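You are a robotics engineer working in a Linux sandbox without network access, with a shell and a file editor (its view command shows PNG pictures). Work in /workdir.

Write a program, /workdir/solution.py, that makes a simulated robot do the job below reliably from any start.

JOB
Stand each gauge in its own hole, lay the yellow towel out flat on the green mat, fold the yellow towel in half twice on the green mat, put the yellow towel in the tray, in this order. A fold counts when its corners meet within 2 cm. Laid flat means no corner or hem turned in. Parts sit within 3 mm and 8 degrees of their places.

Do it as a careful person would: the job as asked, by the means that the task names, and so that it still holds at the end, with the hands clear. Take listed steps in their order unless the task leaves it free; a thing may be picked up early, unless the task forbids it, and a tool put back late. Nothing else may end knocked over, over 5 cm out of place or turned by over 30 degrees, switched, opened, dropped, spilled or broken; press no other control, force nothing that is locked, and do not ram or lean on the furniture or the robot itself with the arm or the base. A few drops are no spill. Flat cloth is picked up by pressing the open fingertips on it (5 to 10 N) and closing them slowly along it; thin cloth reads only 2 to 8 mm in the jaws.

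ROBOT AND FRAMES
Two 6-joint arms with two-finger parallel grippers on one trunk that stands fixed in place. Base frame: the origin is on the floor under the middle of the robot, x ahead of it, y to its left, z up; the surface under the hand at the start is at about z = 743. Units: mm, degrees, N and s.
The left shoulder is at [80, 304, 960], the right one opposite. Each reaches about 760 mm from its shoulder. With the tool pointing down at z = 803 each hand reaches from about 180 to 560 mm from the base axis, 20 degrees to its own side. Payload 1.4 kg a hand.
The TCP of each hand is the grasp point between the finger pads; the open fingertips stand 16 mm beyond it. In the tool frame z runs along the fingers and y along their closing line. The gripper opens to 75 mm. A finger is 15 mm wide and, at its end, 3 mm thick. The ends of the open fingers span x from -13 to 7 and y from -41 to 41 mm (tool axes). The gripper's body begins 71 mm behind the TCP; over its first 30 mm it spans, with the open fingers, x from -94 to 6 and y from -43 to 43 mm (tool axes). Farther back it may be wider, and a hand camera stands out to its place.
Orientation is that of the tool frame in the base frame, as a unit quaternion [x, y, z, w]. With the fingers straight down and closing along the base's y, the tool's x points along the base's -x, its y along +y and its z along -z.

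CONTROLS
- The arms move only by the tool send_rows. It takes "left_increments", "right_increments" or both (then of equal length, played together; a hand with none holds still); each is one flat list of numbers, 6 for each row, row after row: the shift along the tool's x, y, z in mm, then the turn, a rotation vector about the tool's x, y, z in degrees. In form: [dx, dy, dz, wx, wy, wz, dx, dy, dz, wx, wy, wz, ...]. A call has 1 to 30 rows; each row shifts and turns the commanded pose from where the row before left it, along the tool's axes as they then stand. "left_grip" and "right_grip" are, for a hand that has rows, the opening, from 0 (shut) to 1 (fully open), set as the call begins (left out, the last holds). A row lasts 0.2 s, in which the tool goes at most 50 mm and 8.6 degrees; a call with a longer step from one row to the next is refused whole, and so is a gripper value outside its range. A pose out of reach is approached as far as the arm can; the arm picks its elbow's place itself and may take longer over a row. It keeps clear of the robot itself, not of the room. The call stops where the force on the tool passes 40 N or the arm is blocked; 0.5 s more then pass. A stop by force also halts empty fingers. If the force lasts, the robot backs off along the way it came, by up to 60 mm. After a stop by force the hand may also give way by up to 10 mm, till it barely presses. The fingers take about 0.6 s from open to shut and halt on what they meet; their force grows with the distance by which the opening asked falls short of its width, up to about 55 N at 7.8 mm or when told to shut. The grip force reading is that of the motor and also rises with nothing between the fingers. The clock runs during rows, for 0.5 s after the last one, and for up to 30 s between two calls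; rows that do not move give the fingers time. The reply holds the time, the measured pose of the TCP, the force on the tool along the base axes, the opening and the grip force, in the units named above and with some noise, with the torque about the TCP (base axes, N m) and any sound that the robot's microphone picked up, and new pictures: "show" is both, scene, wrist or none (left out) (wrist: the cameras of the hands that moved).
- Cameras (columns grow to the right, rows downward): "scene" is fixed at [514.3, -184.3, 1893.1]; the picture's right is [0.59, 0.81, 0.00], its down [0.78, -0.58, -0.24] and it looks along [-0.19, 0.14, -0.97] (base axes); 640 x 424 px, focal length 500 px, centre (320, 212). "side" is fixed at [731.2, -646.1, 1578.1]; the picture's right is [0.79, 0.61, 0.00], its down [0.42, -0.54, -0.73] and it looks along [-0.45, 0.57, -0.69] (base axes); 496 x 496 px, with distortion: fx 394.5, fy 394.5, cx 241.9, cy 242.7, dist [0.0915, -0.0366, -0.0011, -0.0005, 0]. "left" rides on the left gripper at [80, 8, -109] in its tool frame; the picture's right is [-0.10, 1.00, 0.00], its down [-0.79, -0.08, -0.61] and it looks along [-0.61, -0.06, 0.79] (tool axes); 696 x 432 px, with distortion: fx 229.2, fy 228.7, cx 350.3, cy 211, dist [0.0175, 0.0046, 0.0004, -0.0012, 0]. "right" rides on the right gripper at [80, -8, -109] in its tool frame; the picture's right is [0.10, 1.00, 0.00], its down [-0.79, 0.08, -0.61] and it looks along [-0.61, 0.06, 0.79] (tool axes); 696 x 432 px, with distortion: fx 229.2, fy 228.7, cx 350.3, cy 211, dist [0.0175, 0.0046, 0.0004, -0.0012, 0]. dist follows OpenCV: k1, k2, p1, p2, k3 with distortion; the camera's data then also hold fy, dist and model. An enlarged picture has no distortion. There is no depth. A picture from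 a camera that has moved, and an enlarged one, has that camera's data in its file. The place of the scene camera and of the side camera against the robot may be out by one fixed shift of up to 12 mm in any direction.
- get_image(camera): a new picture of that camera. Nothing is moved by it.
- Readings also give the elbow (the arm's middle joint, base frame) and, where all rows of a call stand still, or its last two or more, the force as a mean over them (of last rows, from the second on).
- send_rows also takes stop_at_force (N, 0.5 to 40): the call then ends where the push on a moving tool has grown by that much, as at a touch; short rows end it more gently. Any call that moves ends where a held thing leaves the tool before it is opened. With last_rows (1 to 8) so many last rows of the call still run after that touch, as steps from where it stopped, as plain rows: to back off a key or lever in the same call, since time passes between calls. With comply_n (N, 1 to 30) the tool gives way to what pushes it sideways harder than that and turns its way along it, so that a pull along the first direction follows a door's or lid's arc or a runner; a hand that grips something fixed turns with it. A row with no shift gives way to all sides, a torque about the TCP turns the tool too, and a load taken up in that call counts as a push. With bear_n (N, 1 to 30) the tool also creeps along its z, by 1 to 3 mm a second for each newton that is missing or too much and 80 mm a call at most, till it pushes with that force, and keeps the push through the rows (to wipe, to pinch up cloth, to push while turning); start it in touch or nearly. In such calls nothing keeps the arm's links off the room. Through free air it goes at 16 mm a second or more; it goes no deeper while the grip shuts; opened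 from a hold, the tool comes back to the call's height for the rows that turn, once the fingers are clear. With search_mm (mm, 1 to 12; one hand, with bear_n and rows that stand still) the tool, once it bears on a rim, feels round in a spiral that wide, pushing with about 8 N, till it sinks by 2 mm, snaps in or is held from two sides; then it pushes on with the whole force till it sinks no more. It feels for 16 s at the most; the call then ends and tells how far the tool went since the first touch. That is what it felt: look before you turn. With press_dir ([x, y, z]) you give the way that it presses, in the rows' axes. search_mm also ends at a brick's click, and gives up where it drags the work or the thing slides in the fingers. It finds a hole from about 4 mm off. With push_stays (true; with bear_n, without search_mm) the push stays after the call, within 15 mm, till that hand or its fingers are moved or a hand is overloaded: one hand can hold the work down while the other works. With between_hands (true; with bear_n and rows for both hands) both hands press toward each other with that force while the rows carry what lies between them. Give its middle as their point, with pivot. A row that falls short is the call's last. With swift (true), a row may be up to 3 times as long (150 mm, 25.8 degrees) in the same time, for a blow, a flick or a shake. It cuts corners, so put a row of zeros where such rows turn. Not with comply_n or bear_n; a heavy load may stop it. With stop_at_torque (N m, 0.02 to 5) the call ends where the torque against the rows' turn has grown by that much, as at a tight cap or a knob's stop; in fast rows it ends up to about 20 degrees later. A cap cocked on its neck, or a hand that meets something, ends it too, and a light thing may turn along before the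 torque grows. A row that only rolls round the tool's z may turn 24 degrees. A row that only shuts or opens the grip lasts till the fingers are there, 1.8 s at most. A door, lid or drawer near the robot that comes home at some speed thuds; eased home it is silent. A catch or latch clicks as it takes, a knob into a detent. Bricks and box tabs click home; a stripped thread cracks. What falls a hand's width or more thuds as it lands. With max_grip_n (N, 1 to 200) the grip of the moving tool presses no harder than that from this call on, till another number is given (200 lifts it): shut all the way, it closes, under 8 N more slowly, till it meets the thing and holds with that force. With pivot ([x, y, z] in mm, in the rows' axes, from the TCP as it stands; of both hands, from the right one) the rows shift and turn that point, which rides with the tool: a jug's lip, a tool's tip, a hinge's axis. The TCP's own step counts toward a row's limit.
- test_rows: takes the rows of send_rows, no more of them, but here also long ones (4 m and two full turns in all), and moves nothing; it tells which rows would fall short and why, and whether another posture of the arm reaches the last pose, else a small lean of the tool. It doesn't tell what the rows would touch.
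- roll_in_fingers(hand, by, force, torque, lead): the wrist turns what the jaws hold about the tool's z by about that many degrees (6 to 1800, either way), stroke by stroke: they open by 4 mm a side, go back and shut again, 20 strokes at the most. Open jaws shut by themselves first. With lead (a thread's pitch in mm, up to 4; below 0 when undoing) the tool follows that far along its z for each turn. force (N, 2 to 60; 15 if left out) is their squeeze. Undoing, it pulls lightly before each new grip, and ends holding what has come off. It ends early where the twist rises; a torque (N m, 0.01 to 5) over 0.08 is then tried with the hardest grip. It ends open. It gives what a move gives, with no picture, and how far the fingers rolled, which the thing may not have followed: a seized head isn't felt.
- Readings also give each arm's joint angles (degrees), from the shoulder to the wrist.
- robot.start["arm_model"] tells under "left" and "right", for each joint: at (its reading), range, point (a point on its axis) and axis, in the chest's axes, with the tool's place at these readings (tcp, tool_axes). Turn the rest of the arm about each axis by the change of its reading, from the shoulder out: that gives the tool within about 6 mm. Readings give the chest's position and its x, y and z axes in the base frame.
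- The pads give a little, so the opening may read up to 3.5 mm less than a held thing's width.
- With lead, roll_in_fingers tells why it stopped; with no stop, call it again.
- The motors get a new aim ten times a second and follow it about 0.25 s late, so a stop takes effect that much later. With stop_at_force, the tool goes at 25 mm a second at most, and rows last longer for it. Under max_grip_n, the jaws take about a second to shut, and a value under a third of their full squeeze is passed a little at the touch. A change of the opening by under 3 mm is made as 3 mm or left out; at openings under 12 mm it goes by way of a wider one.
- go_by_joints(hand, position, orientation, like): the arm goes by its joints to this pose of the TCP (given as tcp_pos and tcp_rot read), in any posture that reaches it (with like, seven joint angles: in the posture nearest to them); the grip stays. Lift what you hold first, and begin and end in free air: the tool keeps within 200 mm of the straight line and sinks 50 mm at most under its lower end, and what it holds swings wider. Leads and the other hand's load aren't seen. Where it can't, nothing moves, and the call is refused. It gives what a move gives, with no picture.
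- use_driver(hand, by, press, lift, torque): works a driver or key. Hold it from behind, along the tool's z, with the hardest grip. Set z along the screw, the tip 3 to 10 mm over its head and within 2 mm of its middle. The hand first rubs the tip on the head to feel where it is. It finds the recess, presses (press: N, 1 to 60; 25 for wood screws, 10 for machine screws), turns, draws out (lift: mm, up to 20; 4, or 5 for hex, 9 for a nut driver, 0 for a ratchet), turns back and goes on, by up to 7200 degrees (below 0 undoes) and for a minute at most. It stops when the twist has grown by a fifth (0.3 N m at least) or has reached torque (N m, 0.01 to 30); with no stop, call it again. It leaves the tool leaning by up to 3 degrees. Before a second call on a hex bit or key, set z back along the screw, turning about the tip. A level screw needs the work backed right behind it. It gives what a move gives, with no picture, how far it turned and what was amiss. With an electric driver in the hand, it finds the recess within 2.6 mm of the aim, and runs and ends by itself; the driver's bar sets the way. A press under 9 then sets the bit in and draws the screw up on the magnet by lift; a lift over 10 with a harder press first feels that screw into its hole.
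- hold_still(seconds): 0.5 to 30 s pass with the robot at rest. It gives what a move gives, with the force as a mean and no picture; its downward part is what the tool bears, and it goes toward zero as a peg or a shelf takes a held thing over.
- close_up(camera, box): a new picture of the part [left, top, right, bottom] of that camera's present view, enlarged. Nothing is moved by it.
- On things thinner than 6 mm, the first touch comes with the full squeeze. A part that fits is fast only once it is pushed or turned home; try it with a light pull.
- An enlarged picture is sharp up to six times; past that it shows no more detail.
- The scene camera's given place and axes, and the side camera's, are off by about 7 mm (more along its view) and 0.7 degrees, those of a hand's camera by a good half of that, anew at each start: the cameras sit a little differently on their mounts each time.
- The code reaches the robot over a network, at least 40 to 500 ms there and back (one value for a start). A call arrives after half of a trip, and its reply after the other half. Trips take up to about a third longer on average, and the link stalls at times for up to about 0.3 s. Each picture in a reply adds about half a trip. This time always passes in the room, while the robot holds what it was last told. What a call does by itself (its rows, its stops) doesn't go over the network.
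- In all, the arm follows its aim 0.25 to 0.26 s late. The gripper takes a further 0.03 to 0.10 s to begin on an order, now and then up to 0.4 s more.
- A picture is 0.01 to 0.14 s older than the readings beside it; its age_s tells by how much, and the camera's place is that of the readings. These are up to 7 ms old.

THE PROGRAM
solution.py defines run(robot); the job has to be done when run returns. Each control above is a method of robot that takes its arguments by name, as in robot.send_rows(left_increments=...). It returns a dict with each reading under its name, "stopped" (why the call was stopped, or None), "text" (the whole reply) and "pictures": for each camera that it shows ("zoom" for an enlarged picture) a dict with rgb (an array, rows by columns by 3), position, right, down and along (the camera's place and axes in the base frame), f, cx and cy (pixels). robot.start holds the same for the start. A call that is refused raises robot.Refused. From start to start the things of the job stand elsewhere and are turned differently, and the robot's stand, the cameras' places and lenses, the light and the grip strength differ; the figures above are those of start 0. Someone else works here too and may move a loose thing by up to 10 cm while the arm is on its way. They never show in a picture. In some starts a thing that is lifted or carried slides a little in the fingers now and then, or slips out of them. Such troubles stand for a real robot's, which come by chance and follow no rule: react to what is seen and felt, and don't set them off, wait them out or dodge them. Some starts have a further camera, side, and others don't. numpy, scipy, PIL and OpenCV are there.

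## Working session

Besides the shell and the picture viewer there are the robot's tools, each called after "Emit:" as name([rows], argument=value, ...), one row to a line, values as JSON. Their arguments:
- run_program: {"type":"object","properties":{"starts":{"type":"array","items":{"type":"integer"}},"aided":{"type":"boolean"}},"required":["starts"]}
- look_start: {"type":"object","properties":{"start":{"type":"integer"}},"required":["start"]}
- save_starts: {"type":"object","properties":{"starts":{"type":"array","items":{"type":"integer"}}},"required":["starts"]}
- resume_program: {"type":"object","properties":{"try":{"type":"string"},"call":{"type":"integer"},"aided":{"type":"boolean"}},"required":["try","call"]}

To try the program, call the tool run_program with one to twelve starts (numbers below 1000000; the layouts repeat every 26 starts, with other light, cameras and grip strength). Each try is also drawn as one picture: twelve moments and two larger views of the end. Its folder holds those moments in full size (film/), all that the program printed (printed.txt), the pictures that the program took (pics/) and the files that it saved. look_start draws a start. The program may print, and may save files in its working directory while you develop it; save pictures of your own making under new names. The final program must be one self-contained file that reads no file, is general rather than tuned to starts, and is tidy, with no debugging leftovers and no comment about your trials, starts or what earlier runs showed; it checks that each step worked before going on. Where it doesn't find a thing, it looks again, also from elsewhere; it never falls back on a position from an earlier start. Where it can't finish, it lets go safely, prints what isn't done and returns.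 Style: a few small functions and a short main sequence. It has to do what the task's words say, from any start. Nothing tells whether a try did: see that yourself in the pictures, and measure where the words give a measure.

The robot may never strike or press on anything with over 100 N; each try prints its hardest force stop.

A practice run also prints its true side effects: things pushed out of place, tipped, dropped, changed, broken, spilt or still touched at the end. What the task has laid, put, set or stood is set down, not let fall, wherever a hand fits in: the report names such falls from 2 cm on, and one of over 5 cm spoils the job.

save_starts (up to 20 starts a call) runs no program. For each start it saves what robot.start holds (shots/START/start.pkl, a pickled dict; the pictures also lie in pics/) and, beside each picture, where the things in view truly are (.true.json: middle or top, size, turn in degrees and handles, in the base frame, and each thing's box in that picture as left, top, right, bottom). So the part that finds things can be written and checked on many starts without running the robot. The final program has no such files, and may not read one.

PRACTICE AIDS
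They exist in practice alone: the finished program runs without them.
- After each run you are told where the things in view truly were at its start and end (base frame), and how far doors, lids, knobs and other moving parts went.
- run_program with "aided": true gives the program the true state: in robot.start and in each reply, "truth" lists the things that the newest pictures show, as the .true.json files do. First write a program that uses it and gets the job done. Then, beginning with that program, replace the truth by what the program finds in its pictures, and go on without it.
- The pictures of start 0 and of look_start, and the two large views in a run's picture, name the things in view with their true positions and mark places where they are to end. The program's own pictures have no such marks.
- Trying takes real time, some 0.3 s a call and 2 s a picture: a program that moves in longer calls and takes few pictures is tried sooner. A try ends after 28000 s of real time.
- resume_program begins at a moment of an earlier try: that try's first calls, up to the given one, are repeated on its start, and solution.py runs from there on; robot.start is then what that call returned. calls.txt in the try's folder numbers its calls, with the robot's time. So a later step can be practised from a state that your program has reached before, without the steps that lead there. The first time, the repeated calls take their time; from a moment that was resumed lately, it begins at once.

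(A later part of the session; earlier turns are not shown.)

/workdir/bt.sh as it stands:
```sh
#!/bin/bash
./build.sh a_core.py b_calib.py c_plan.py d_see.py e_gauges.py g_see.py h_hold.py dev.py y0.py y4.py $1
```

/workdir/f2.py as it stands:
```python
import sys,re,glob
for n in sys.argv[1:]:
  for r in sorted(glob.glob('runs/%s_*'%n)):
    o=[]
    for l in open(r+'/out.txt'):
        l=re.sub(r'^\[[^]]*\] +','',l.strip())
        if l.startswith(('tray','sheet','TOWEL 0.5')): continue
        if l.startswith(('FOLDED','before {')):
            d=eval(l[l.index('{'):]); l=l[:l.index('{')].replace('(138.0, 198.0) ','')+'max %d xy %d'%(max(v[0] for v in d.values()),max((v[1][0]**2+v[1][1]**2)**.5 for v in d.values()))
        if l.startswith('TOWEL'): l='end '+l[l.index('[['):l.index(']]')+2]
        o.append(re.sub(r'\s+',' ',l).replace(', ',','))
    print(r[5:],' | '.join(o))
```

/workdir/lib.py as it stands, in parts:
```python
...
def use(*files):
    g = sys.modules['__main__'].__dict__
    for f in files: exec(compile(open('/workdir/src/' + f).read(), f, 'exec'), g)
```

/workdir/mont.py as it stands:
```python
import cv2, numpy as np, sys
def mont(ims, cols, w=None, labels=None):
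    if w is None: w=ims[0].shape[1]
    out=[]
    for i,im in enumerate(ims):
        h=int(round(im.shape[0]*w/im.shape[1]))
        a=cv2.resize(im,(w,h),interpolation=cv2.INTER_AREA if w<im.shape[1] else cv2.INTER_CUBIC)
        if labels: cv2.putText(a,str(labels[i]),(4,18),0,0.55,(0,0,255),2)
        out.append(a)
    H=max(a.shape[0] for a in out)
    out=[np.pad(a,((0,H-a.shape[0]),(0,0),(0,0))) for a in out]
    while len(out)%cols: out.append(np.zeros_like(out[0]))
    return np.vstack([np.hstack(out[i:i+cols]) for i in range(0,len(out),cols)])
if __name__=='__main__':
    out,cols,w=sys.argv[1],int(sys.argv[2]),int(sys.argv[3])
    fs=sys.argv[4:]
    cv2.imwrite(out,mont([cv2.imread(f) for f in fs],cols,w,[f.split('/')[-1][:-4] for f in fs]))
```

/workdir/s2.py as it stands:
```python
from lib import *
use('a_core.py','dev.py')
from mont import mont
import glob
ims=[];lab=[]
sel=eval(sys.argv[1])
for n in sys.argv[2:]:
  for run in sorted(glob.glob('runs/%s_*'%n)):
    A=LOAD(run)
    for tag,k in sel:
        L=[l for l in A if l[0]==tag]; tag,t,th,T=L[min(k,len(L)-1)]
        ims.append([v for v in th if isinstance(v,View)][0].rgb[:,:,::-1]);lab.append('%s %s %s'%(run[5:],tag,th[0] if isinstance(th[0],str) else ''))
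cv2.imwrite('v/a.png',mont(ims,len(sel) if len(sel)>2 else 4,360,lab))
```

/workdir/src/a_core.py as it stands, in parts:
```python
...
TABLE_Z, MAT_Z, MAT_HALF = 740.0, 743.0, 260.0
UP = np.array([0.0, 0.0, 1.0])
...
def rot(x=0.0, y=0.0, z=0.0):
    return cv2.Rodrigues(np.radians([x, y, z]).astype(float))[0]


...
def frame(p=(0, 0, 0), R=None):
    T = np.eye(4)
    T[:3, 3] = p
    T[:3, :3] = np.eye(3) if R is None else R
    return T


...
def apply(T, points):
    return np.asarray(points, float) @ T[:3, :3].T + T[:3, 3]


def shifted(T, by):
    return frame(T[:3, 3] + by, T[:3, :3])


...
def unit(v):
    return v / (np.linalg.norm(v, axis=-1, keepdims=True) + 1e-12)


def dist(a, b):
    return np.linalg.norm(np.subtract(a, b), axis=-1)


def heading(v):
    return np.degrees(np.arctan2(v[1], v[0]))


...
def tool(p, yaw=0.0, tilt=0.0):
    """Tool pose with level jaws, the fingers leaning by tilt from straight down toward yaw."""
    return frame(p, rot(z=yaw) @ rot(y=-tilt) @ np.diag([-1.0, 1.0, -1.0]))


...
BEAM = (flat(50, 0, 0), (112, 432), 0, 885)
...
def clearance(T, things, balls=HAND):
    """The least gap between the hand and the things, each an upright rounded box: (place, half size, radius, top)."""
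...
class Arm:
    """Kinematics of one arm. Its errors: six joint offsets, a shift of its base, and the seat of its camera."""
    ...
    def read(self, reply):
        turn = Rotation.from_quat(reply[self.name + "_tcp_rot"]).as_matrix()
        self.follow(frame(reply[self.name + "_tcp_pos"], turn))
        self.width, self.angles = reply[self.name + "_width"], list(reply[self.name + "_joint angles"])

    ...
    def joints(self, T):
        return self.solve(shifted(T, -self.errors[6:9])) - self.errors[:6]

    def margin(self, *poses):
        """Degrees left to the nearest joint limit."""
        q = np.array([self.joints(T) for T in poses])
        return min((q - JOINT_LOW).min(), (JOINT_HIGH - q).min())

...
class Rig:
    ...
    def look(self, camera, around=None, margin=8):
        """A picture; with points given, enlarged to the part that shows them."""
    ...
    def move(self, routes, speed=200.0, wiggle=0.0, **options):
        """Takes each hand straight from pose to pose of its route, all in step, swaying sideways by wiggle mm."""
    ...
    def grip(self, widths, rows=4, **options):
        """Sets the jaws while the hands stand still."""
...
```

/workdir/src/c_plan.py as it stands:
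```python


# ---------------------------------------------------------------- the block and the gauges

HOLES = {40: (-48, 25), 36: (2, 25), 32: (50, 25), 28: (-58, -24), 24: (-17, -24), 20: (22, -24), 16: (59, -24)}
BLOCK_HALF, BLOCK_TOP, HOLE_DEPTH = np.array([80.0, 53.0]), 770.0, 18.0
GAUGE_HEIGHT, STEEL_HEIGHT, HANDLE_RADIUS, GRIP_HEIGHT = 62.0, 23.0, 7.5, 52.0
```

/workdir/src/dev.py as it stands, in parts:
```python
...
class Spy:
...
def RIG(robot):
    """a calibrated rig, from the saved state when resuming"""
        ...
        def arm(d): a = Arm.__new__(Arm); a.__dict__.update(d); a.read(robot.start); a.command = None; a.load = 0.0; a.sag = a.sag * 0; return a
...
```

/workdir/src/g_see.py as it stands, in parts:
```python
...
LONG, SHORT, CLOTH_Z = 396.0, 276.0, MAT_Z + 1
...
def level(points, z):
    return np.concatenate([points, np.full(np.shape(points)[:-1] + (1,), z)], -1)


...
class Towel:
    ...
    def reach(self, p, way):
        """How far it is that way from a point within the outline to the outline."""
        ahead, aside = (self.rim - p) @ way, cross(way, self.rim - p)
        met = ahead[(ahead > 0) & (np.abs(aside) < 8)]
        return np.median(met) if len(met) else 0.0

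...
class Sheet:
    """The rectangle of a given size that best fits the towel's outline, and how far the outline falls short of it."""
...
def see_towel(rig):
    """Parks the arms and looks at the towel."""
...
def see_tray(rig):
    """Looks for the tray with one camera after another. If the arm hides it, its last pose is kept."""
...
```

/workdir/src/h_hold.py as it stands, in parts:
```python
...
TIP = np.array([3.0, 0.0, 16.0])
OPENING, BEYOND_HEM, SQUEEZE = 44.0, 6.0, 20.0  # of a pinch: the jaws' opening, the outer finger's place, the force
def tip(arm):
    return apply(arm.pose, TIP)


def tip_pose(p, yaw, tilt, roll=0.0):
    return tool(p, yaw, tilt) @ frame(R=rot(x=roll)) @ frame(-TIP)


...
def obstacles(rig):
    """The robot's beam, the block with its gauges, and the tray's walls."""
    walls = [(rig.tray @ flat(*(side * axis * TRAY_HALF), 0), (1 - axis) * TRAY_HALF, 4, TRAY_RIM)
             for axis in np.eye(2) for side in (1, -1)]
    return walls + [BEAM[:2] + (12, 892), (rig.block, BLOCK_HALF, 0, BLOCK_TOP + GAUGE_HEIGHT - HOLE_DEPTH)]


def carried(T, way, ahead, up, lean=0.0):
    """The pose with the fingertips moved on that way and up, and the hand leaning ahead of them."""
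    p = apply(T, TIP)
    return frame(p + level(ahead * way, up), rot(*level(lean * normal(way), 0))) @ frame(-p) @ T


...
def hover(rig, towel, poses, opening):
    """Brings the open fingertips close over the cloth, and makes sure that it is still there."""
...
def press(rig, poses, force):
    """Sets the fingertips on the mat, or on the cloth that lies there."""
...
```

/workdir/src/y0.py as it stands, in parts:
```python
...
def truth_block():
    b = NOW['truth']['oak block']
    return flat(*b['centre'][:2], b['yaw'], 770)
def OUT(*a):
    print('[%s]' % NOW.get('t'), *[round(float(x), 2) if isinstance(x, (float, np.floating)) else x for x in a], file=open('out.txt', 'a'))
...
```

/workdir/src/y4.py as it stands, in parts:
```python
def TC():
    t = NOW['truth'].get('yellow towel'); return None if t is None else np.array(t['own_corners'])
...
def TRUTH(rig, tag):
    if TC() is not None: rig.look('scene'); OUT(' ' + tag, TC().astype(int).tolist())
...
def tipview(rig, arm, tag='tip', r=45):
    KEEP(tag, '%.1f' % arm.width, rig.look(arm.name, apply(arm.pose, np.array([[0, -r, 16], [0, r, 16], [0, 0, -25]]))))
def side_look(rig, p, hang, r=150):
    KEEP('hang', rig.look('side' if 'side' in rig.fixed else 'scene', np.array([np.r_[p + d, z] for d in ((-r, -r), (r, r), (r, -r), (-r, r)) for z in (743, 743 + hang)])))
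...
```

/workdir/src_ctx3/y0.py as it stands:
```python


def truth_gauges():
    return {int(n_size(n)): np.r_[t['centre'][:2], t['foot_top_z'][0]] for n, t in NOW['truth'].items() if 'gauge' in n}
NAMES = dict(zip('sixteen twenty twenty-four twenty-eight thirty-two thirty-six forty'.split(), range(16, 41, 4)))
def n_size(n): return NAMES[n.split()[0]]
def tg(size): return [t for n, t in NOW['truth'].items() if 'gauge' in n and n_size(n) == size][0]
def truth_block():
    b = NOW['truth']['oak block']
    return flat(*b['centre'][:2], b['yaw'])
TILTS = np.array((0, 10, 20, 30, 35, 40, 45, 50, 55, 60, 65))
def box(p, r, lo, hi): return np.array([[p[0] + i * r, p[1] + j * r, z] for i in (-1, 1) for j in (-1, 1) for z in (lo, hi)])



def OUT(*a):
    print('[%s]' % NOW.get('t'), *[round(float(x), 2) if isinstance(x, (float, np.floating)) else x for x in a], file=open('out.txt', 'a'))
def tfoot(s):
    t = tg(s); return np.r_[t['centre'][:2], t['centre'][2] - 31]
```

```bash
cd /workdir; python3 f2.py 083 084 085 086 087 | cut -c1-1100; python3 s2.py "[('hang',0),('towel',1),('hang',1),('towel',-1)]" 083 084 085 086 087;  python3 -c "
import cv2;a=cv2.imread('v/a.png');cv2.imwrite('v/a.png',cv2.resize(a,None,fx=.75,fy=.75,interpolation=cv2.INTER_AREA))"
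```

```text
083_start5 before max 4 xy 4 | end 46.93 83.93 | swept 11.2 | hard 2.9 | lean (40,15) | corner [10.6 10.5] 0.69 [475. -80.1] | lean (40,15) | laid [[444,-128,791],[460,-124,772],[478,-85,752],[473,-80,753]] | w 2.9 [ 413.8 -113.9 755.3] | end [[481,-100,751],[470,-92,765],[478,-85,751],[473,-79,753]] | FOLDED [ 2.4 -0. 3.9 11.2] max 22 xy 22 | end 46.1 27.01 | swept 3.7 | half [[474,-283,752],[458,-271,762],[472,-261,751],[467,-255,753]] | w 2.2 | in [[462,-351,752],[445,-345,766],[459,-340,764],[459,-339,763]] | w 2.2 | end [[462,-351,752],[445,-345,766],[459,-340,764],[459,-339,763]] | END [ -93.6 -112. ] [64.2 87.8]
084_start8 before max 7 xy 7 | end 48.26 77.84 | swept 11.2 | hard 3.1 | lean (45,15) | corner [17.2 2. ] -0.05 [484.1 -87.1] | lean (40,15) | laid [[471,-124,773],[448,-120,769],[481,-90,755],[478,-87,752]] | w 2.8 [ 422.7 -123.2 754.8] | end [[474,-115,772],[465,-95,761],[481,-88,750],[478,-86,749]] | FOLDED [ 3. -0.2 3.5 1.1] max 37 xy 29 | end 47.95 26.39 | swept 5.3 | half [[527,-318,771],[474,-280,760],[479,-276,748],[477,-274,747]] | w 3.4 | in [[525,-396,750],[471,-357,761],[475,-347,749],[473,-344,749]] | w 3.4 | end [[525,-395,750],[471,-356,761],[475,-347,749],[473,-343,749]] | END [ -78.4 -117.1] [109. 86.6]
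085_start7 before max 4 xy 4 | end 43.21 17.36 | swept 3.2 | lean (30,30) | corner [14.5 8.8] -0.73 [479.9 21.9] | lean (10,30) | laid [[463,-27,778],[451,-32,776],[477,18,754],[473,21,753]] | w 3.1 [418.1 -16.4 756.1] | end [[476,-23,749],[460,-7,773],[476,17,753],[472,21,753]] | FOLDED [2.6 1. 0.9 2.1] max 44 xy 44 | end 42.55 32.81 | swept 12.3 | hard 7.6 | half [[546,-210,767],[530,-188,780],[540,-184,751],[527,-168,755]] | w 7.6 | in [[545,-285,753],[527,-277,774],[536,-256,749],[524,-241,757]] | w 7.1 | end [[545,-285,753],[526,-277,774],[536,-256,749],[524,-240,757]] | END [ -71.2 -105.3] [75.9 99. ] | FOLDED (198.0,138.0) [-7.2 6. 0.6 0.8] max 49 xy 49
086_start11 before max 9 xy 9 | end 39.13 76.46 | swept 5.3 | lean (40,15) | corner [10.3 8.1] 4.75 [479.1 -79.2] | lean (40,15) | laid [[477,-80,752],[479,-82,744],[473,-132,771],[466,-129,771]] | w 5.3 [ 420.4 -122. 755. ] | end [[477,-80,751],[479,-82,744],[478,-93,759],[476,-91,759]] | FOLDED [ 3.1 -0.3 3.5 2.9] max 18 xy 13 | end 37.71 26.34 | swept 15.2 | hard 4.6 | half [[506,-271,748],[504,-267,744],[508,-290,761],[505,-286,760]] | w 2.7 | in [[507,-349,751],[506,-343,745],[509,-373,758],[507,-370,759]] | w 3.0 | end [[507,-349,752],[506,-343,745],[509,-372,758],[507,-370,758]] | END [ -67.8 -119.2] [89.4 90.3]
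087_start3 before max 3 xy 3 | end 46.05 72.22 | swept 6.5 | lean (45,15) | corner [3.6 8. ] 1.31 [471.9 -78.1] | lean (40,15) | laid [[458,-114,782],[449,-117,781],[469,-80,753],[466,-79,753]] | w 3.0 [ 409.8 -114.9 755.3] | end [[476,-108,752],[464,-75,762],[469,-79,747],[468,-77,745]] | FOLDED [ 3.4 1.2 1.8 -0.7] max 36 xy 35 | end 47.4 34.07 | swept 14.8 | hard 3.8 | half [[542,-294,757],[522,-267,754],[527,-271,746],[526,-269,744]] | w 3.4 | in [[536,-367,753],[515,-342,760],[521,-343,751],[521,-341,748]] | w 3.4 | end [[536,-366,754],[515,-342,760],[521,-342,751],[521,-340,748]] | END [ -84.6 -108.5] [69. 93.1] | FOLDED (198.0,138.0) [-4.1 1.7 0.2 -0.2] max 32 xy 31
```

View /workdir/v/a.png

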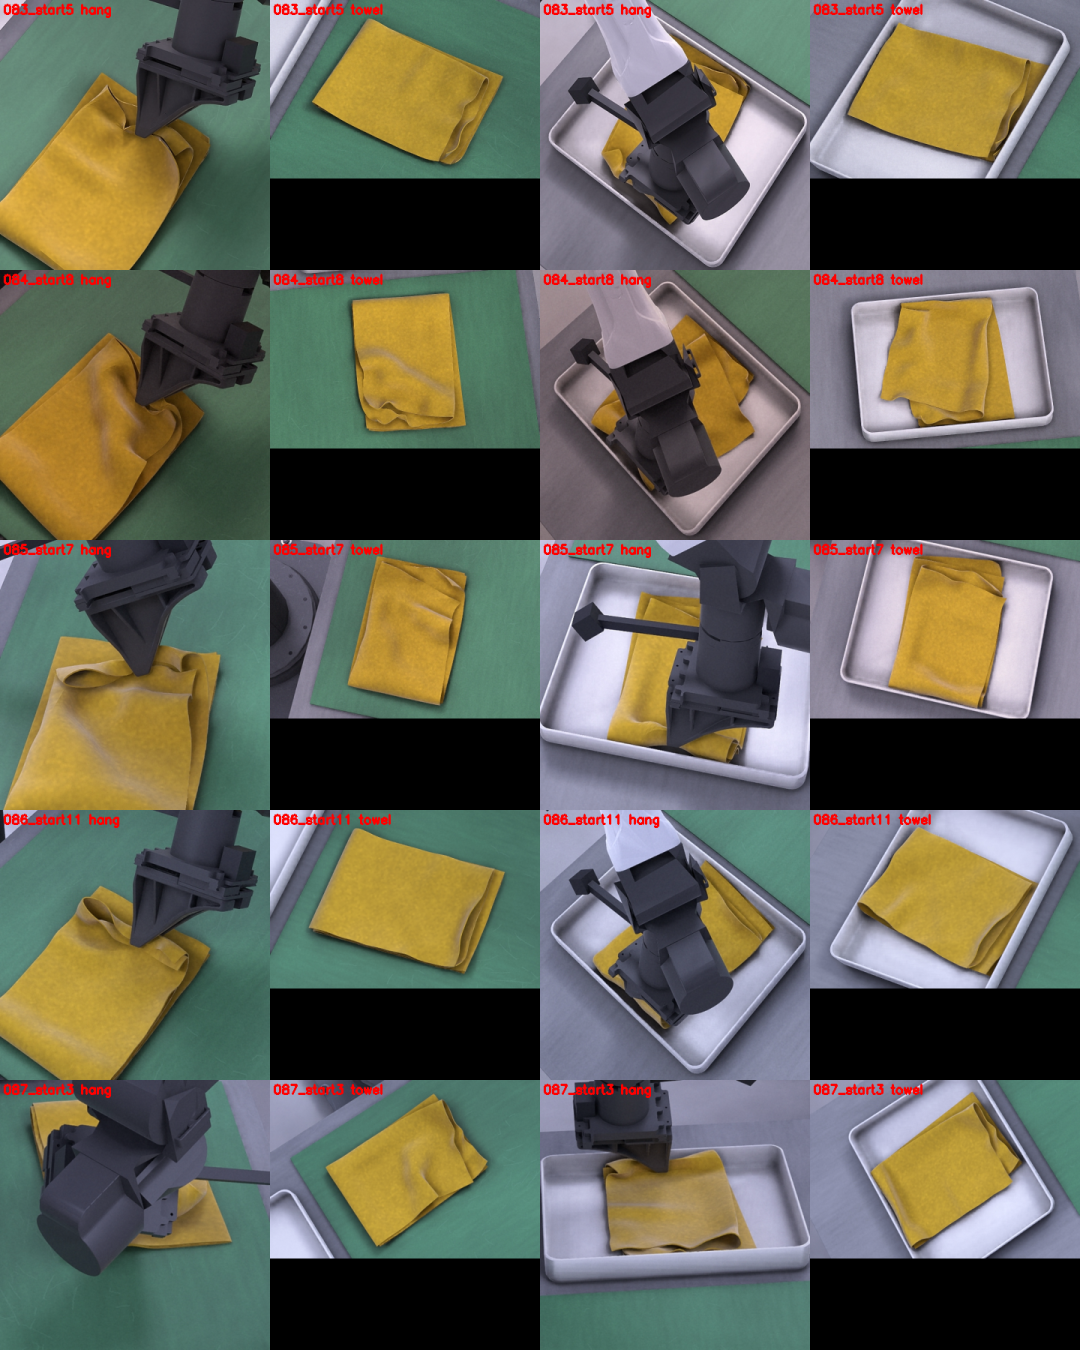

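```bash
cd /workdir; grep -n "close_up" runs/086_start11/calls.txt | sed -n '/^15[0-9]\|^16[0-2]/p' | cut -c1-60; sed -n '150,160p' runs/086_start11/calls.txt | cut -c1-70; cat > src/z18.py <<'E'

def POP():
    L = open('/workdir/queue.txt').read().splitlines(); open('/workdir/queue.txt', 'w').write('\n'.join(L[1:]))
    return eval(L[0])
def spatula(p, way, elevation, opening):
    T = carried(tip_pose(level(p, MAT_Z), heading(way) - 90, 0), way, 0, 0, elevation - 90)
    return T @ frame((0, opening / 2 + 3, 0))
def main(robot):
    trials = POP(); rig = RIG(robot); rig.block = truth_block(); rig.tray = None
    see_tray(rig); arm = rig.right
    for elevation, speed, depth in trials:
        towel = see_towel(rig); sheet = Sheet(towel, (SHORT / 2, LONG / 2)); way = sheet.axes[1]
        edge = sheet.middle - towel.reach(sheet.middle, -way) * way
        T = spatula(edge - 8 * way, way, elevation, 36)
        OUT('SCOOP', elevation, speed, 'margin', arm.margin(T), 'edge', edge, TC().astype(int).tolist())
        hover(rig, None, {arm: T}, 36); press(rig, {arm: T}, 4.0); OUT(' at', apply(arm.pose, (3, -21, 16)))
        rig.move({arm: [carried(T, way, 8 + depth, -2)]}, speed, pressing=True)
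        TRUTH(rig, 'pushed'); OUT(' at', apply(arm.pose, (3, -21, 16))); side_look(rig, tip(arm)[:2], 20, 70); tipview(rig, arm, 'hang', 50)
        arm.load = 0
        rig.move({arm: [carried(T, way, depth - 15, 2), carried(T, way, depth - 35, 40), carried(T, way, -10, 100, 30)]}, 100, rest=0)
E
./bt.sh z18.py; echo "[(40, 40, 35), (25, 40, 35), (25, 240, 35)]" > queue.txt
```

```text
153:153 331.4 s close_up
154:154 331.9 s close_up
157:157 338.4 s close_up
150 321.2 s send_rows
151 326.1 s send_rows
152 331.2 s send_rows
153 331.4 s close_up
154 331.9 s close_up
155 335.7 s send_rows
156 338.0 s send_rows
157 338.4 s close_up
158 340.4 s send_rows
159 341.8 s send_rows
160 342.8 s send_rows
```

```bash
cd /workdir; echo "[(40, 40, 35), (28, 40, 35), (22, 40, 30), (22, 240, 30)]" > queue.txt
```

```text
(no output)
```

Emit:
resume_program(try="064_start8", call=132, aided=true)

```text
start 8: the program ran to its end; ended at 330 s after 59 calls; force stops 0; side effects: none; picture: runs/088_start8/film.png
truly, at the start (base frame, mm): oak block middle [532.0, 297.0, 755.0], turned -72.0 degrees; sixteen millimetre gauge middle [416.0, 358.0, 771.0], turned -154.0 degrees; twenty millimetre gauge middle [356.0, 326.0, 771.0], turned -8.0 degrees; twenty-four millimetre gauge middle [359.0, 259.0, 771.0], turned -20.0 degrees; twenty-eight millimetre gauge middle [295.0, 363.0, 771.0], turned 137.0 degrees; thirty-two millimetre gauge middle [416.0, 302.0, 771.0], turned 71.0 degrees; thirty-six millimetre gauge middle [380.0, 416.0, 771.0], turned 33.0 degrees; forty millimetre gauge middle [601.0, 451.0, 771.0], turned -25.0 degrees; yellow towel middle [364.0, -148.0, 764.0], its own corners [[345.0, -200.0, 744.0], [413.0, -244.0, 757.0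], [444.0, -191.0, 744.0], [337.0, 3.0, 744.0]], 27% lying open; green mat top [505.0, -50.0, 743.0], turned -90.0 degrees; tray top [420.0, -435.0, 744.0], turned -90.0 degrees
truly, at the end (base frame, mm): oak block middle [532.0, 297.0, 755.0], turned -72.0 degrees; sixteen millimetre gauge middle [416.0, 358.0, 771.0], turned -154.0 degrees; twenty millimetre gauge middle [356.0, 326.0, 771.0], turned -8.0 degrees; twenty-four millimetre gauge middle [359.0, 259.0, 771.0], turned -20.0 degrees; twenty-eight millimetre gauge middle [295.0, 363.0, 771.0], turned 137.0 degrees; thirty-two millimetre gauge middle [416.0, 302.0, 771.0], turned 71.0 degrees; thirty-six millimetre gauge middle [380.0, 416.0, 771.0], turned 33.0 degrees; forty millimetre gauge middle [601.0, 451.0, 771.0], turned -25.0 degrees; yellow towel middle [439.0, -123.0, 747.0], its own corners [[500.0, -25.0, 764.0], [499.0, -28.0, 759.0], [499.0, -46.0, 746.0], [495.0, -43.0, 745.0]], 27% lying open; green mat top [505.0, -50.0, 743.0], turned -90.0 degrees; tray top [420.0, -435.0, 744.0], turned -90.0 degrees; tray middle [420.0, -435.0, 755.0], turned -90.0 degrees
real 122 cpu 2
```

```bash
cd /workdir; python3 f2.py 088 | cut -c1-1900; python3 s2.py "[('hang',k) for k in range(8)]" 088;  python3 -c "
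import cv2,numpy as np;a=cv2.imread('v/a.png');w=a.shape[1]//2;cv2.imwrite('v/a.png',np.vstack([a[:,:w],a[:,w:]]))"
```

```text
088_start8 end [[500,-38,769],[501,-39,759],[500,-56,746],[496,-53,745]] | SCOOP 40 40 margin 35.75 edge [ 428. -235.] [[500,-38,769],[501,-39,759],[500,-56,746],[496,-53,745]] | at [ 429.2 -244.5 741.2] | pushed [[500,-37,768],[501,-38,759],[500,-56,746],[496,-53,745]] | at [ 437.7 -222.4 742. ] | end [[501,-36,767],[501,-38,759],[500,-56,746],[496,-53,745]] | SCOOP 28 40 margin 25.07 edge [ 430.2 -230.6] [[501,-36,767],[501,-38,759],[500,-56,746],[496,-53,745]] | at [ 433.5 -240.3 742.8] | pushed [[502,-33,764],[500,-36,759],[500,-55,747],[496,-51,745]] | at [ 438.8 -214.5 741.8] | end [[501,-32,764],[500,-35,759],[500,-54,746],[496,-51,745]] | SCOOP 22 40 margin 20.15 edge [ 431.7 -227.3] [[501,-32,764],[500,-35,759],[500,-54,746],[496,-51,745]] | at [ 431.6 -235.3 752. ] | pushed [[501,-29,764],[500,-32,759],[500,-51,747],[495,-47,745]] | at [ 434.3 -210.7 741.7] | end [[501,-29,764],[500,-32,759],[499,-51,746],[495,-47,745]] | SCOOP 22 240 margin 20.19 edge [ 434.1 -223.1] [[501,-29,764],[500,-32,759],[499,-51,746],[495,-47,745]] | at [ 435.5 -231.3 750.1] | pushed [[500,-24,764],[499,-28,759],[499,-46,747],[495,-43,745]] | at [ 436.3 -207.5 742. ]
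```

View /workdir/v/a.png

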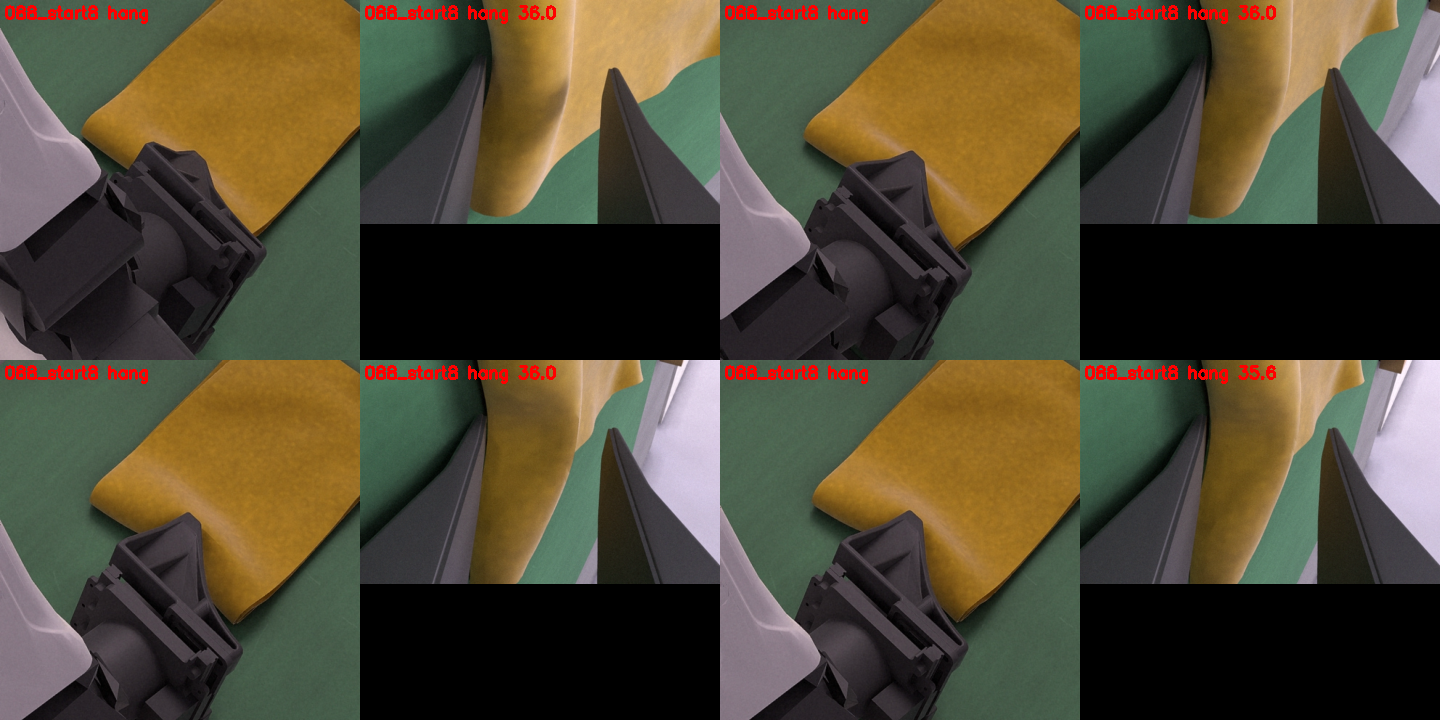

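```bash
cd /workdir; cat > src/z19.py <<'E'

def POP():
    L = open('/workdir/queue.txt').read().splitlines(); open('/workdir/queue.txt', 'w').write('\n'.join(L[1:]))
    return eval(L[0])
GAP = 30
def spatula(p, way, elevation, opening=GAP):
    T = carried(tip_pose(level(p, MAT_Z), heading(way) - 90 * np.sign(way[1]), 0), way, 0, 0, elevation - 90)
    return T @ frame((0, np.sign(way[1]) * (opening / 2 + 3), 0))
def glide(rig, arm, T, speed=50):
    lag = np.zeros(3)
    for _ in range(3):
        rig.move({arm: [shifted(T, lag - 1.5 * UP)]}, speed, pressing=True, rest=1)
        left = (apply(T, TIP) - tip(arm)) * (1, 1, 0)
        if np.linalg.norm(left) < 3: break
        lag = lag + left
    OUT('  glide', left, lag, tip(arm)[2] - apply(T, TIP)[2])
def main(robot):
    trials = POP(); rig = RIG(robot); rig.block = truth_block(); rig.tray = None
    see_tray(rig); arm = rig.right
    for kind, elevation, force in trials:
        towel = see_towel(rig); sheet = Sheet(towel, (SHORT / 2, LONG)); out, way = sheet.axes
        p = sheet.middle - (LONG / 2 - 25) * way
        p = p + (towel.reach(p, out) - 66) * out
        edge = p - towel.reach(p, -way) * way
        spine = edge + 25 * way - towel.reach(edge + 25 * way, -out) * out - 25 * way
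        if kind == 'a': route = [spatula(edge + d * way, way, elevation) for d in (-10, 25)]
        else:
            d = unit(way + out)
            route = [spatula(spine + 14 * way - 10 * out, d, elevation), spatula(spine + 26 * way + 18 * out, d, elevation), spatula(edge + 22 * way, way, elevation)]
        C = TC(); ks = np.sort(np.argsort(dist(C[:, :2], p))[:2])
        OUT('SCOOP', kind, elevation, 'margin', arm.margin(*route), min(clearance(T, obstacles(rig)) for T in route), C[ks].astype(int).tolist())
        hover(rig, None, {arm: route[0]}, GAP); press(rig, {arm: route[0]}, force)
        for T in route[1:]: glide(rig, arm, T)
        rig.look('scene'); OUT(' pushed', TC()[ks].astype(int).tolist()); side_look(rig, tip(arm)[:2], 20, 70); tipview(rig, arm, 'hang', 50)
        arm.load = 0; U = spatula(edge + 23 * way, way, elevation, 0)
        rig.move({arm: [shifted(U, 3 * UP)]}, 40, grips={arm: 0}, max_grip_n=SQUEEZE, rest=4); w = arm.width
        rig.move({arm: [carried(U, way, 10, 100, 40)]}, 100); rig.look('scene'); OUT(' lifted', w, arm.width, TC()[ks].astype(int).tolist()); side_look(rig, tip(arm)[:2], 110, 70)
        rig.move({arm: [carried(U, way, 0, 40, 10), carried(U, way, -8, 20)]}, 100)
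        rig.grip({arm: 20}, 2); rig.move({arm: [carried(U, way, -35, 30), carried(U, way, -40, 110, 30)]}, 100, rest=0)
E
./bt.sh z19.py; printf "[('b', 35, 2), ('a', 35, 4), ('b', 28, 2), ('a', 25, 4)]\n[('a', 25, 5), ('b', 40, 2), ('a', 40, 4), ('b', 30, 3)]\n" > queue.txt
```

```text
(no output)
```

Emit:
resume_program(try="054_start8", call=102, aided=true)

```text
start 8: the program ran to its end; ended at 367 s after 96 calls; force stops 0; side effects: pg tray was pushed out of place; picture: runs/089_start8/film.png
truly, at the start (base frame, mm): oak block middle [532.0, 297.0, 755.0], turned -72.0 degrees; sixteen millimetre gauge middle [416.0, 358.0, 771.0], turned -154.0 degrees; twenty millimetre gauge middle [356.0, 326.0, 771.0], turned -8.0 degrees; twenty-four millimetre gauge middle [359.0, 259.0, 771.0], turned -20.0 degrees; twenty-eight millimetre gauge middle [295.0, 363.0, 771.0], turned 137.0 degrees; thirty-two millimetre gauge middle [416.0, 302.0, 771.0], turned 71.0 degrees; thirty-six millimetre gauge middle [380.0, 416.0, 771.0], turned 33.0 degrees; forty millimetre gauge middle [601.0, 451.0, 771.0], turned -25.0 degrees; yellow towel middle [364.0, -148.0, 764.0], its own corners [[345.0, -200.0, 744.0], [413.0, -244.0, 757.0], [444.0, -191.0, 744.0], [337.0, 3.0, 744.0]], 27% lying open; green mat top [505.0, -50.0, 743.0], turned -90.0 degrees; tray top [420.0, -435.0, 744.0], turned -90.0 degrees
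truly, at the end (base frame, mm): oak block middle [532.0, 297.0, 755.0], turned -72.0 degrees; sixteen millimetre gauge middle [416.0, 358.0, 771.0], turned -154.0 degrees; twenty millimetre gauge middle [356.0, 326.0, 771.0], turned -8.0 degrees; twenty-four millimetre gauge middle [359.0, 259.0, 771.0], turned -20.0 degrees; twenty-eight millimetre gauge middle [295.0, 363.0, 771.0], turned 137.0 degrees; thirty-two millimetre gauge middle [416.0, 302.0, 771.0], turned 71.0 degrees; thirty-six millimetre gauge middle [380.0, 416.0, 771.0], turned 33.0 degrees; forty millimetre gauge middle [601.0, 451.0, 771.0], turned -25.0 degrees; yellow towel middle [404.0, -66.0, 745.0], its own corners [[480.0, -258.0, 744.0], [460.0, -256.0, 746.0], [456.0, 128.0, 754.0], [452.0, 131.0, 753.0]], 51% lying open; green mat top [505.0, -50.0, 743.0], turned -90.0 degrees; tray top [514.0, -416.0, 744.0], turned -90.0 degrees; tray middle [514.0, -416.0, 755.0], turned -90.0 degrees
real 340 cpu 2
```

Emit:
resume_program(try="054_start5", call=90, aided=true)

```text
start 5: the program ran to its end; ended at 245 s after 35 calls; force stops 1, the hardest at 41 N; side effects: none; picture: runs/090_start5/film.png
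truly, at the start (base frame, mm): oak block middle [611.0, 345.0, 755.0], turned 42.0 degrees; sixteen millimetre gauge middle [448.0, 433.0, 771.0], turned -42.0 degrees; twenty millimetre gauge middle [328.0, 221.0, 771.0], turned 70.0 degrees; twenty-four millimetre gauge middle [300.0, 270.0, 771.0], turned -142.0 degrees; twenty-eight millimetre gauge middle [396.0, 407.0, 771.0], turned -97.0 degrees; thirty-two millimetre gauge middle [401.0, 265.0, 771.0], turned -100.0 degrees; thirty-six millimetre gauge middle [371.0, 339.0, 771.0], turned 86.0 degrees; forty millimetre gauge middle [374.0, 499.0, 771.0], turned -69.0 degrees; yellow towel middle [331.0, -192.0, 763.0], its own corners [[317.0, -240.0, 744.0], [427.0, -219.0, 773.0], [438.0, -172.0, 744.0], [235.0, -97.0, 743.0]], 27% lying open; green mat top [505.0, -50.0, 743.0], turned -90.0 degrees; tray top [420.0, -435.0, 744.0], turned -90.0 degrees; tray middle [420.0, -435.0, 755.0], turned -90.0 degrees
truly, at the end (base frame, mm): oak block middle [611.0, 345.0, 755.0], turned 42.0 degrees; sixteen millimetre gauge middle [448.0, 433.0, 771.0], turned -42.0 degrees; twenty millimetre gauge middle [328.0, 221.0, 771.0], turned 70.0 degrees; twenty-four millimetre gauge middle [300.0, 270.0, 771.0], turned -142.0 degrees; twenty-eight millimetre gauge middle [396.0, 407.0, 771.0], turned -97.0 degrees; thirty-two millimetre gauge middle [401.0, 265.0, 771.0], turned -100.0 degrees; thirty-six millimetre gauge middle [371.0, 339.0, 771.0], turned 86.0 degrees; forty millimetre gauge middle [374.0, 499.0, 771.0], turned -69.0 degrees; yellow towel middle [399.0, -19.0, 745.0], its own corners [[461.0, -213.0, 745.0], [449.0, -219.0, 744.0], [464.0, 170.0, 753.0], [460.0, 173.0, 754.0]], 51%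 lying open; green mat top [505.0, -50.0, 743.0], turned -90.0 degrees; tray top [420.0, -435.0, 744.0], turned -90.0 degrees; tray middle [420.0, -435.0, 755.0], turned -90.0 degrees
[35 245s] STOPPED stopped in row 5 (right hand): the force on the tool passed its limit at 41 N (the readings are from after the stop); the commanded pose is now the measured one
CRASH Failed('stopped in row 5 (right hand): the force on the tool passed its limit at 41 N (the readings are from after the stop); the commanded pose is no [('glide', 2030), ('move', 418), ('play', 391)]
real 123 cpu 1
```

```bash
cd /workdir; python3 f2.py 089 090 | sed 's/| end[^|]*//g; s/| SCOOP/\nSCOOP/g' | cut -c1-400; python3 s2.py "[('hang',k) for k in range(12)]" 089 090;  python3 -c "
import cv2,numpy as np;a=cv2.imread('v/a.png');w=a.shape[1]//2;a=np.vstack([a[:,:w],a[:,w:]]);cv2.imwrite('v/a.png',cv2.resize(a,None,fx=.7,fy=.7,interpolation=cv2.INTER_AREA))"
```

```text
089_start8 SCOOP b 35 margin 8.92 -1.93 [[467,-225,744],[464,-218,746]] | glide [ 0.3 -0.6 0. ] [0. 0. 0.] -0.42 | glide [ 0.9 1.7 -0. ] [ 3. -0.7 0. ] 0.52 | pushed [[489,-216,744],[485,-209,746]] | lifted 2.8 2.5 [[490,-209,838],[489,-204,835]] 
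SCOOP a 35 margin 19.32 -4.99 [[482,-243,744],[483,-234,746]] | glide [-5.3 2.6 0. ] [-16.3 25.3 0. ] -2.88 | pushed [[482,-240,744],[483,-232,746]] | lifted 2.5 2.5 [[483,-226,831],[480,-224,838]] 
SCOOP b 28 margin 20.11 -16.87 [[473,-260,744],[474,-253,746]] | glide [-4.4 2.1 -0. ] [-17.4 5.9 0. ] 11.22 | glide [-1.5 -1.4 -0. ] [-6.4 9.1 0. ] 11.98 | pushed [[473,-260,744],[471,-253,746]] | astray right [-14. 68.2 74.5 66.6 58.2 32.1] [ 0.2 -0.5 -0.7 2.8 0.9 -0.1] | lifted 1.9 1.9 [[479,-259,744],[468,-241,827]] 
SCOOP a 25 margin 5.74 -21.42 [[480,-258,744],[460,-256,746]] | glide [-1.6 -0.4 -0. ] [-9.6 18.8 0. ] 13.37 | pushed [[480,-258,744],[460,-256,746]] | astray right [-14.9 71.3 70.8 71.6 60.2 36.3] [-0.2 -1. -0.4 2.7 1. 0.6] | lifted 0.0 0.0 [[480,-258,744],[460,-256,746]]
090_start5 SCOOP a 25 margin 23.69 -18.55 [[460,-215,744],[461,-217,745]] | glide [-5.6 -0.9 0. ] [-17.7 17.2 0. ] -2.4 | pushed [[461,-200,744],[460,-197,747]] | lifted 2.0 2.0 [[460,-213,745],[434,-204,808]] 
SCOOP b 40 margin 8.2 8.45 [[461,-213,745],[449,-219,744]]
```

View /workdir/v/a.png

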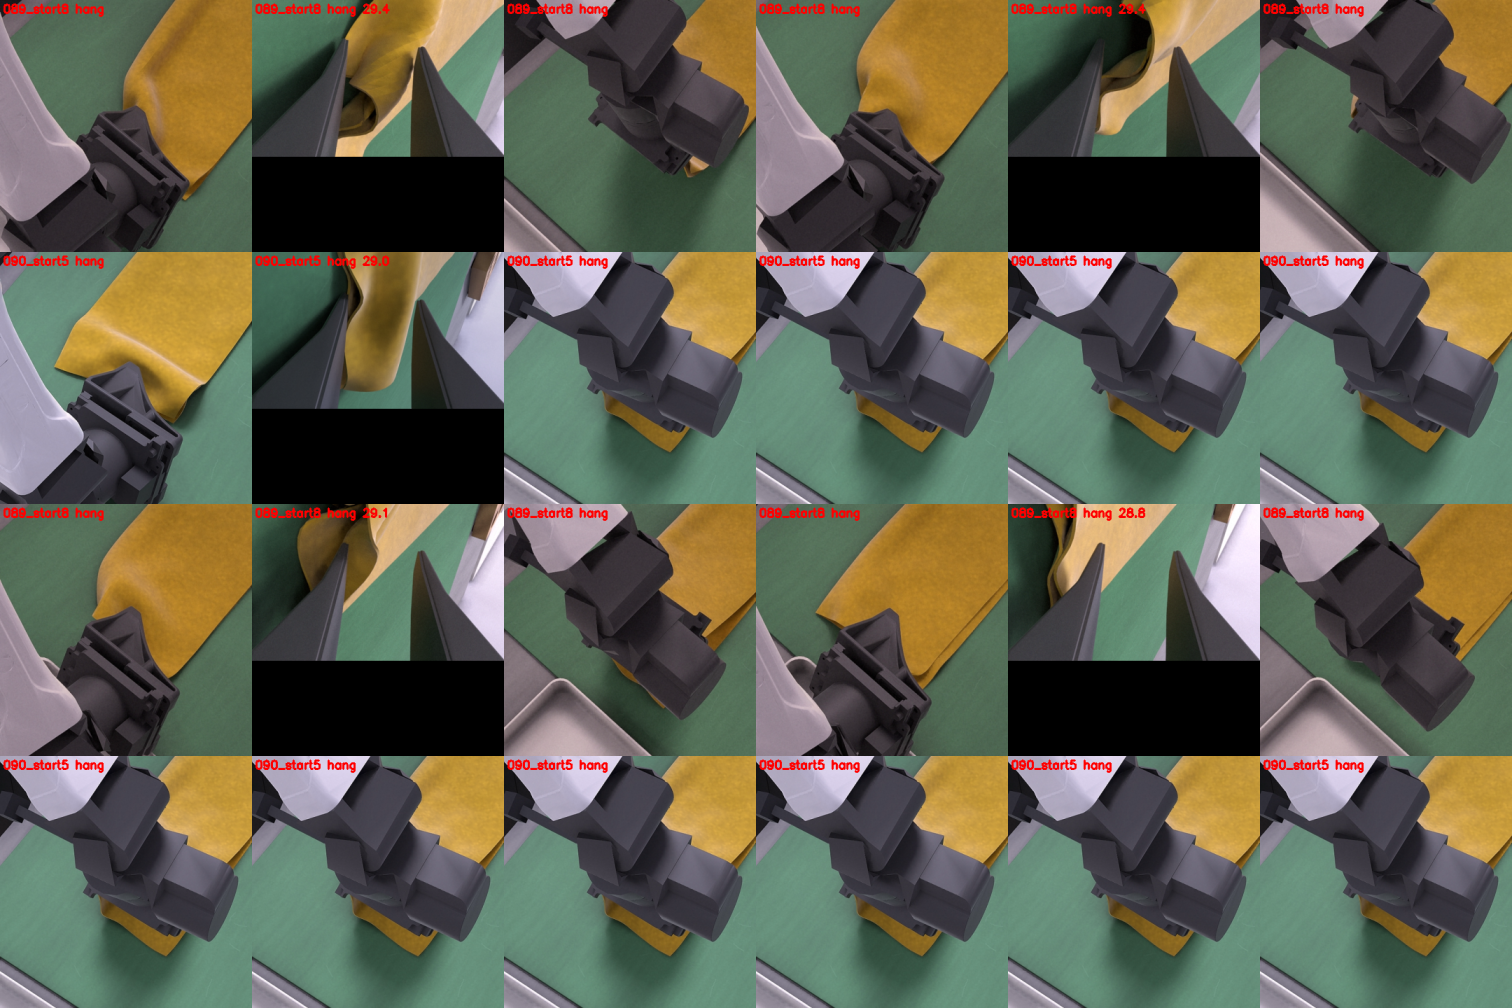

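```bash
cd /workdir; cat > t71.py <<'E'
from lib import *
use('a_core.py','b_calib.py','c_plan.py','d_see.py','e_gauges.py','g_see.py','h_hold.py','dev.py')
import pickle
st=pickle.load(open('shots/5/start.pkl','rb'))
arm=Arm('right',st)
def spat(p,yaw,e,turn,gap=30):
    return tool(p,yaw,90-e)@frame(R=rot(z=turn))@frame(-TIP)@frame((0,0,0))
for turn in (90,-90):
 for e in (12,20,30):
  print('turn',turn,'elev',e, 'camera side', spat((0,0,0),0,e,turn)[:3,0].round(1))
  for y in (-250,-150,-50,50):
    print('  ',y,[(x,int(arm.margin(spat((x,y,762),0,e,turn))),int(clearance(spat((x,y,762),0,e,turn),[BEAM]))) for x in (380,420,460,500,560)])
print(arm.joints(spat((420,-50,762),0,20,90)),arm.joints(spat((420,-50,762),0,20,-90)))
E
python3 t71.py
```

```text
turn 90 elev 12 camera side [-0.  1. -0.]
   -250 [(380, -63, -5), (420, -48, 34), (460, -35, 74), (500, -23, 114), (560, -8, 174)]
   -150 [(380, -47, -5), (420, -37, 34), (460, -26, 74), (500, -17, 114), (560, -4, 174)]
   -50 [(380, -17, -5), (420, -13, 34), (460, -8, 74), (500, -2, 114), (560, 6, 174)]
   50 [(380, 2, -5), (420, 6, 34), (460, 10, 74), (500, 12, 114), (560, 14, 174)]
turn 90 elev 20 camera side [-0.  1. -0.]
   -250 [(380, -50, 1), (420, -33, 41), (460, -19, 81), (500, -8, 121), (560, 5, 181)]
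   -150 [(380, -31, 1), (420, -20, 41), (460, -10, 81), (500, -1, 121), (560, 10, 181)]
   -50 [(380, 0, 1), (420, 4, 41), (460, 8, 81), (500, 11, 121), (560, 14, 181)]
   50 [(380, -8, 1), (420, -2, 41), (460, 1, 81), (500, 4, 121), (560, 8, 181)]
turn 90 elev 30 camera side [-0.  1. -0.]
   -250 [(380, -24, 15), (420, -7, 55), (460, 4, 95), (500, 13, 135), (560, 25, 195)]
   -150 [(380, -4, 15), (420, 4, 55), (460, 12, 95), (500, 15, 135), (560, 17, 195)]
   -50 [(380, -6, 15), (420, 0, 55), (460, 3, 95), (500, 6, 135), (560, 9, 195)]
   50 [(380, -17, 15), (420, -10, 55), (460, -6, 95), (500, -2, 135), (560, 2, 195)]
turn -90 elev 12 camera side [-0. -1. -0.]
   -250 [(380, -49, -5), (420, -38, 34), (460, -27, 74), (500, -17, 114), (560, -4, 174)]
   -150 [(380, -18, -5), (420, -15, 34), (460, -9, 74), (500, -3, 114), (560, 6, 174)]
   -50 [(380, 10, -5), (420, 9, 34), (460, 11, 74), (500, 14, 114), (560, 21, 174)]
   50 [(380, 18, -5), (420, 23, 34), (460, 27, 74), (500, 31, 114), (560, 36, 174)]
turn -90 elev 20 camera side [-0. -1. -0.]
   -250 [(380, -33, 1), (420, -21, 41), (460, -11, 81), (500, -2, 121), (560, 9, 181)]
   -150 [(380, 0, 1), (420, 3, 41), (460, 7, 81), (500, 12, 121), (560, 21, 181)]
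   -50 [(380, 28, 1), (420, 28, 41), (460, 29, 81), (500, 31, 121), (560, 36, 181)]
   50 [(380, 24, 1), (420, 27, 41), (460, 31, 81), (500, 34, 121), (560, 39, 181)]
turn -90 elev 30 camera side [-0. -1. -0.]
   -250 [(380, -6, 15), (420, 3, 55), (460, 11, 95), (500, 19, 135), (560, 29, 195)]
   -150 [(380, 19, 15), (420, 24, 55), (460, 29, 95), (500, 33, 135), (560, 40, 195)]
   -50 [(380, 36, 15), (420, 40, 55), (460, 43, 95), (500, 47, 135), (560, 49, 195)]
   50 [(380, 32, 15), (420, 35, 55), (460, 38, 95), (500, 41, 135), (560, 42, 195)]
[  47.1   55.4  144.2  -81.4  -43.5 -110.2] [ 57.6  54.8 126.4 -57.1 -52.5  61.7]
```

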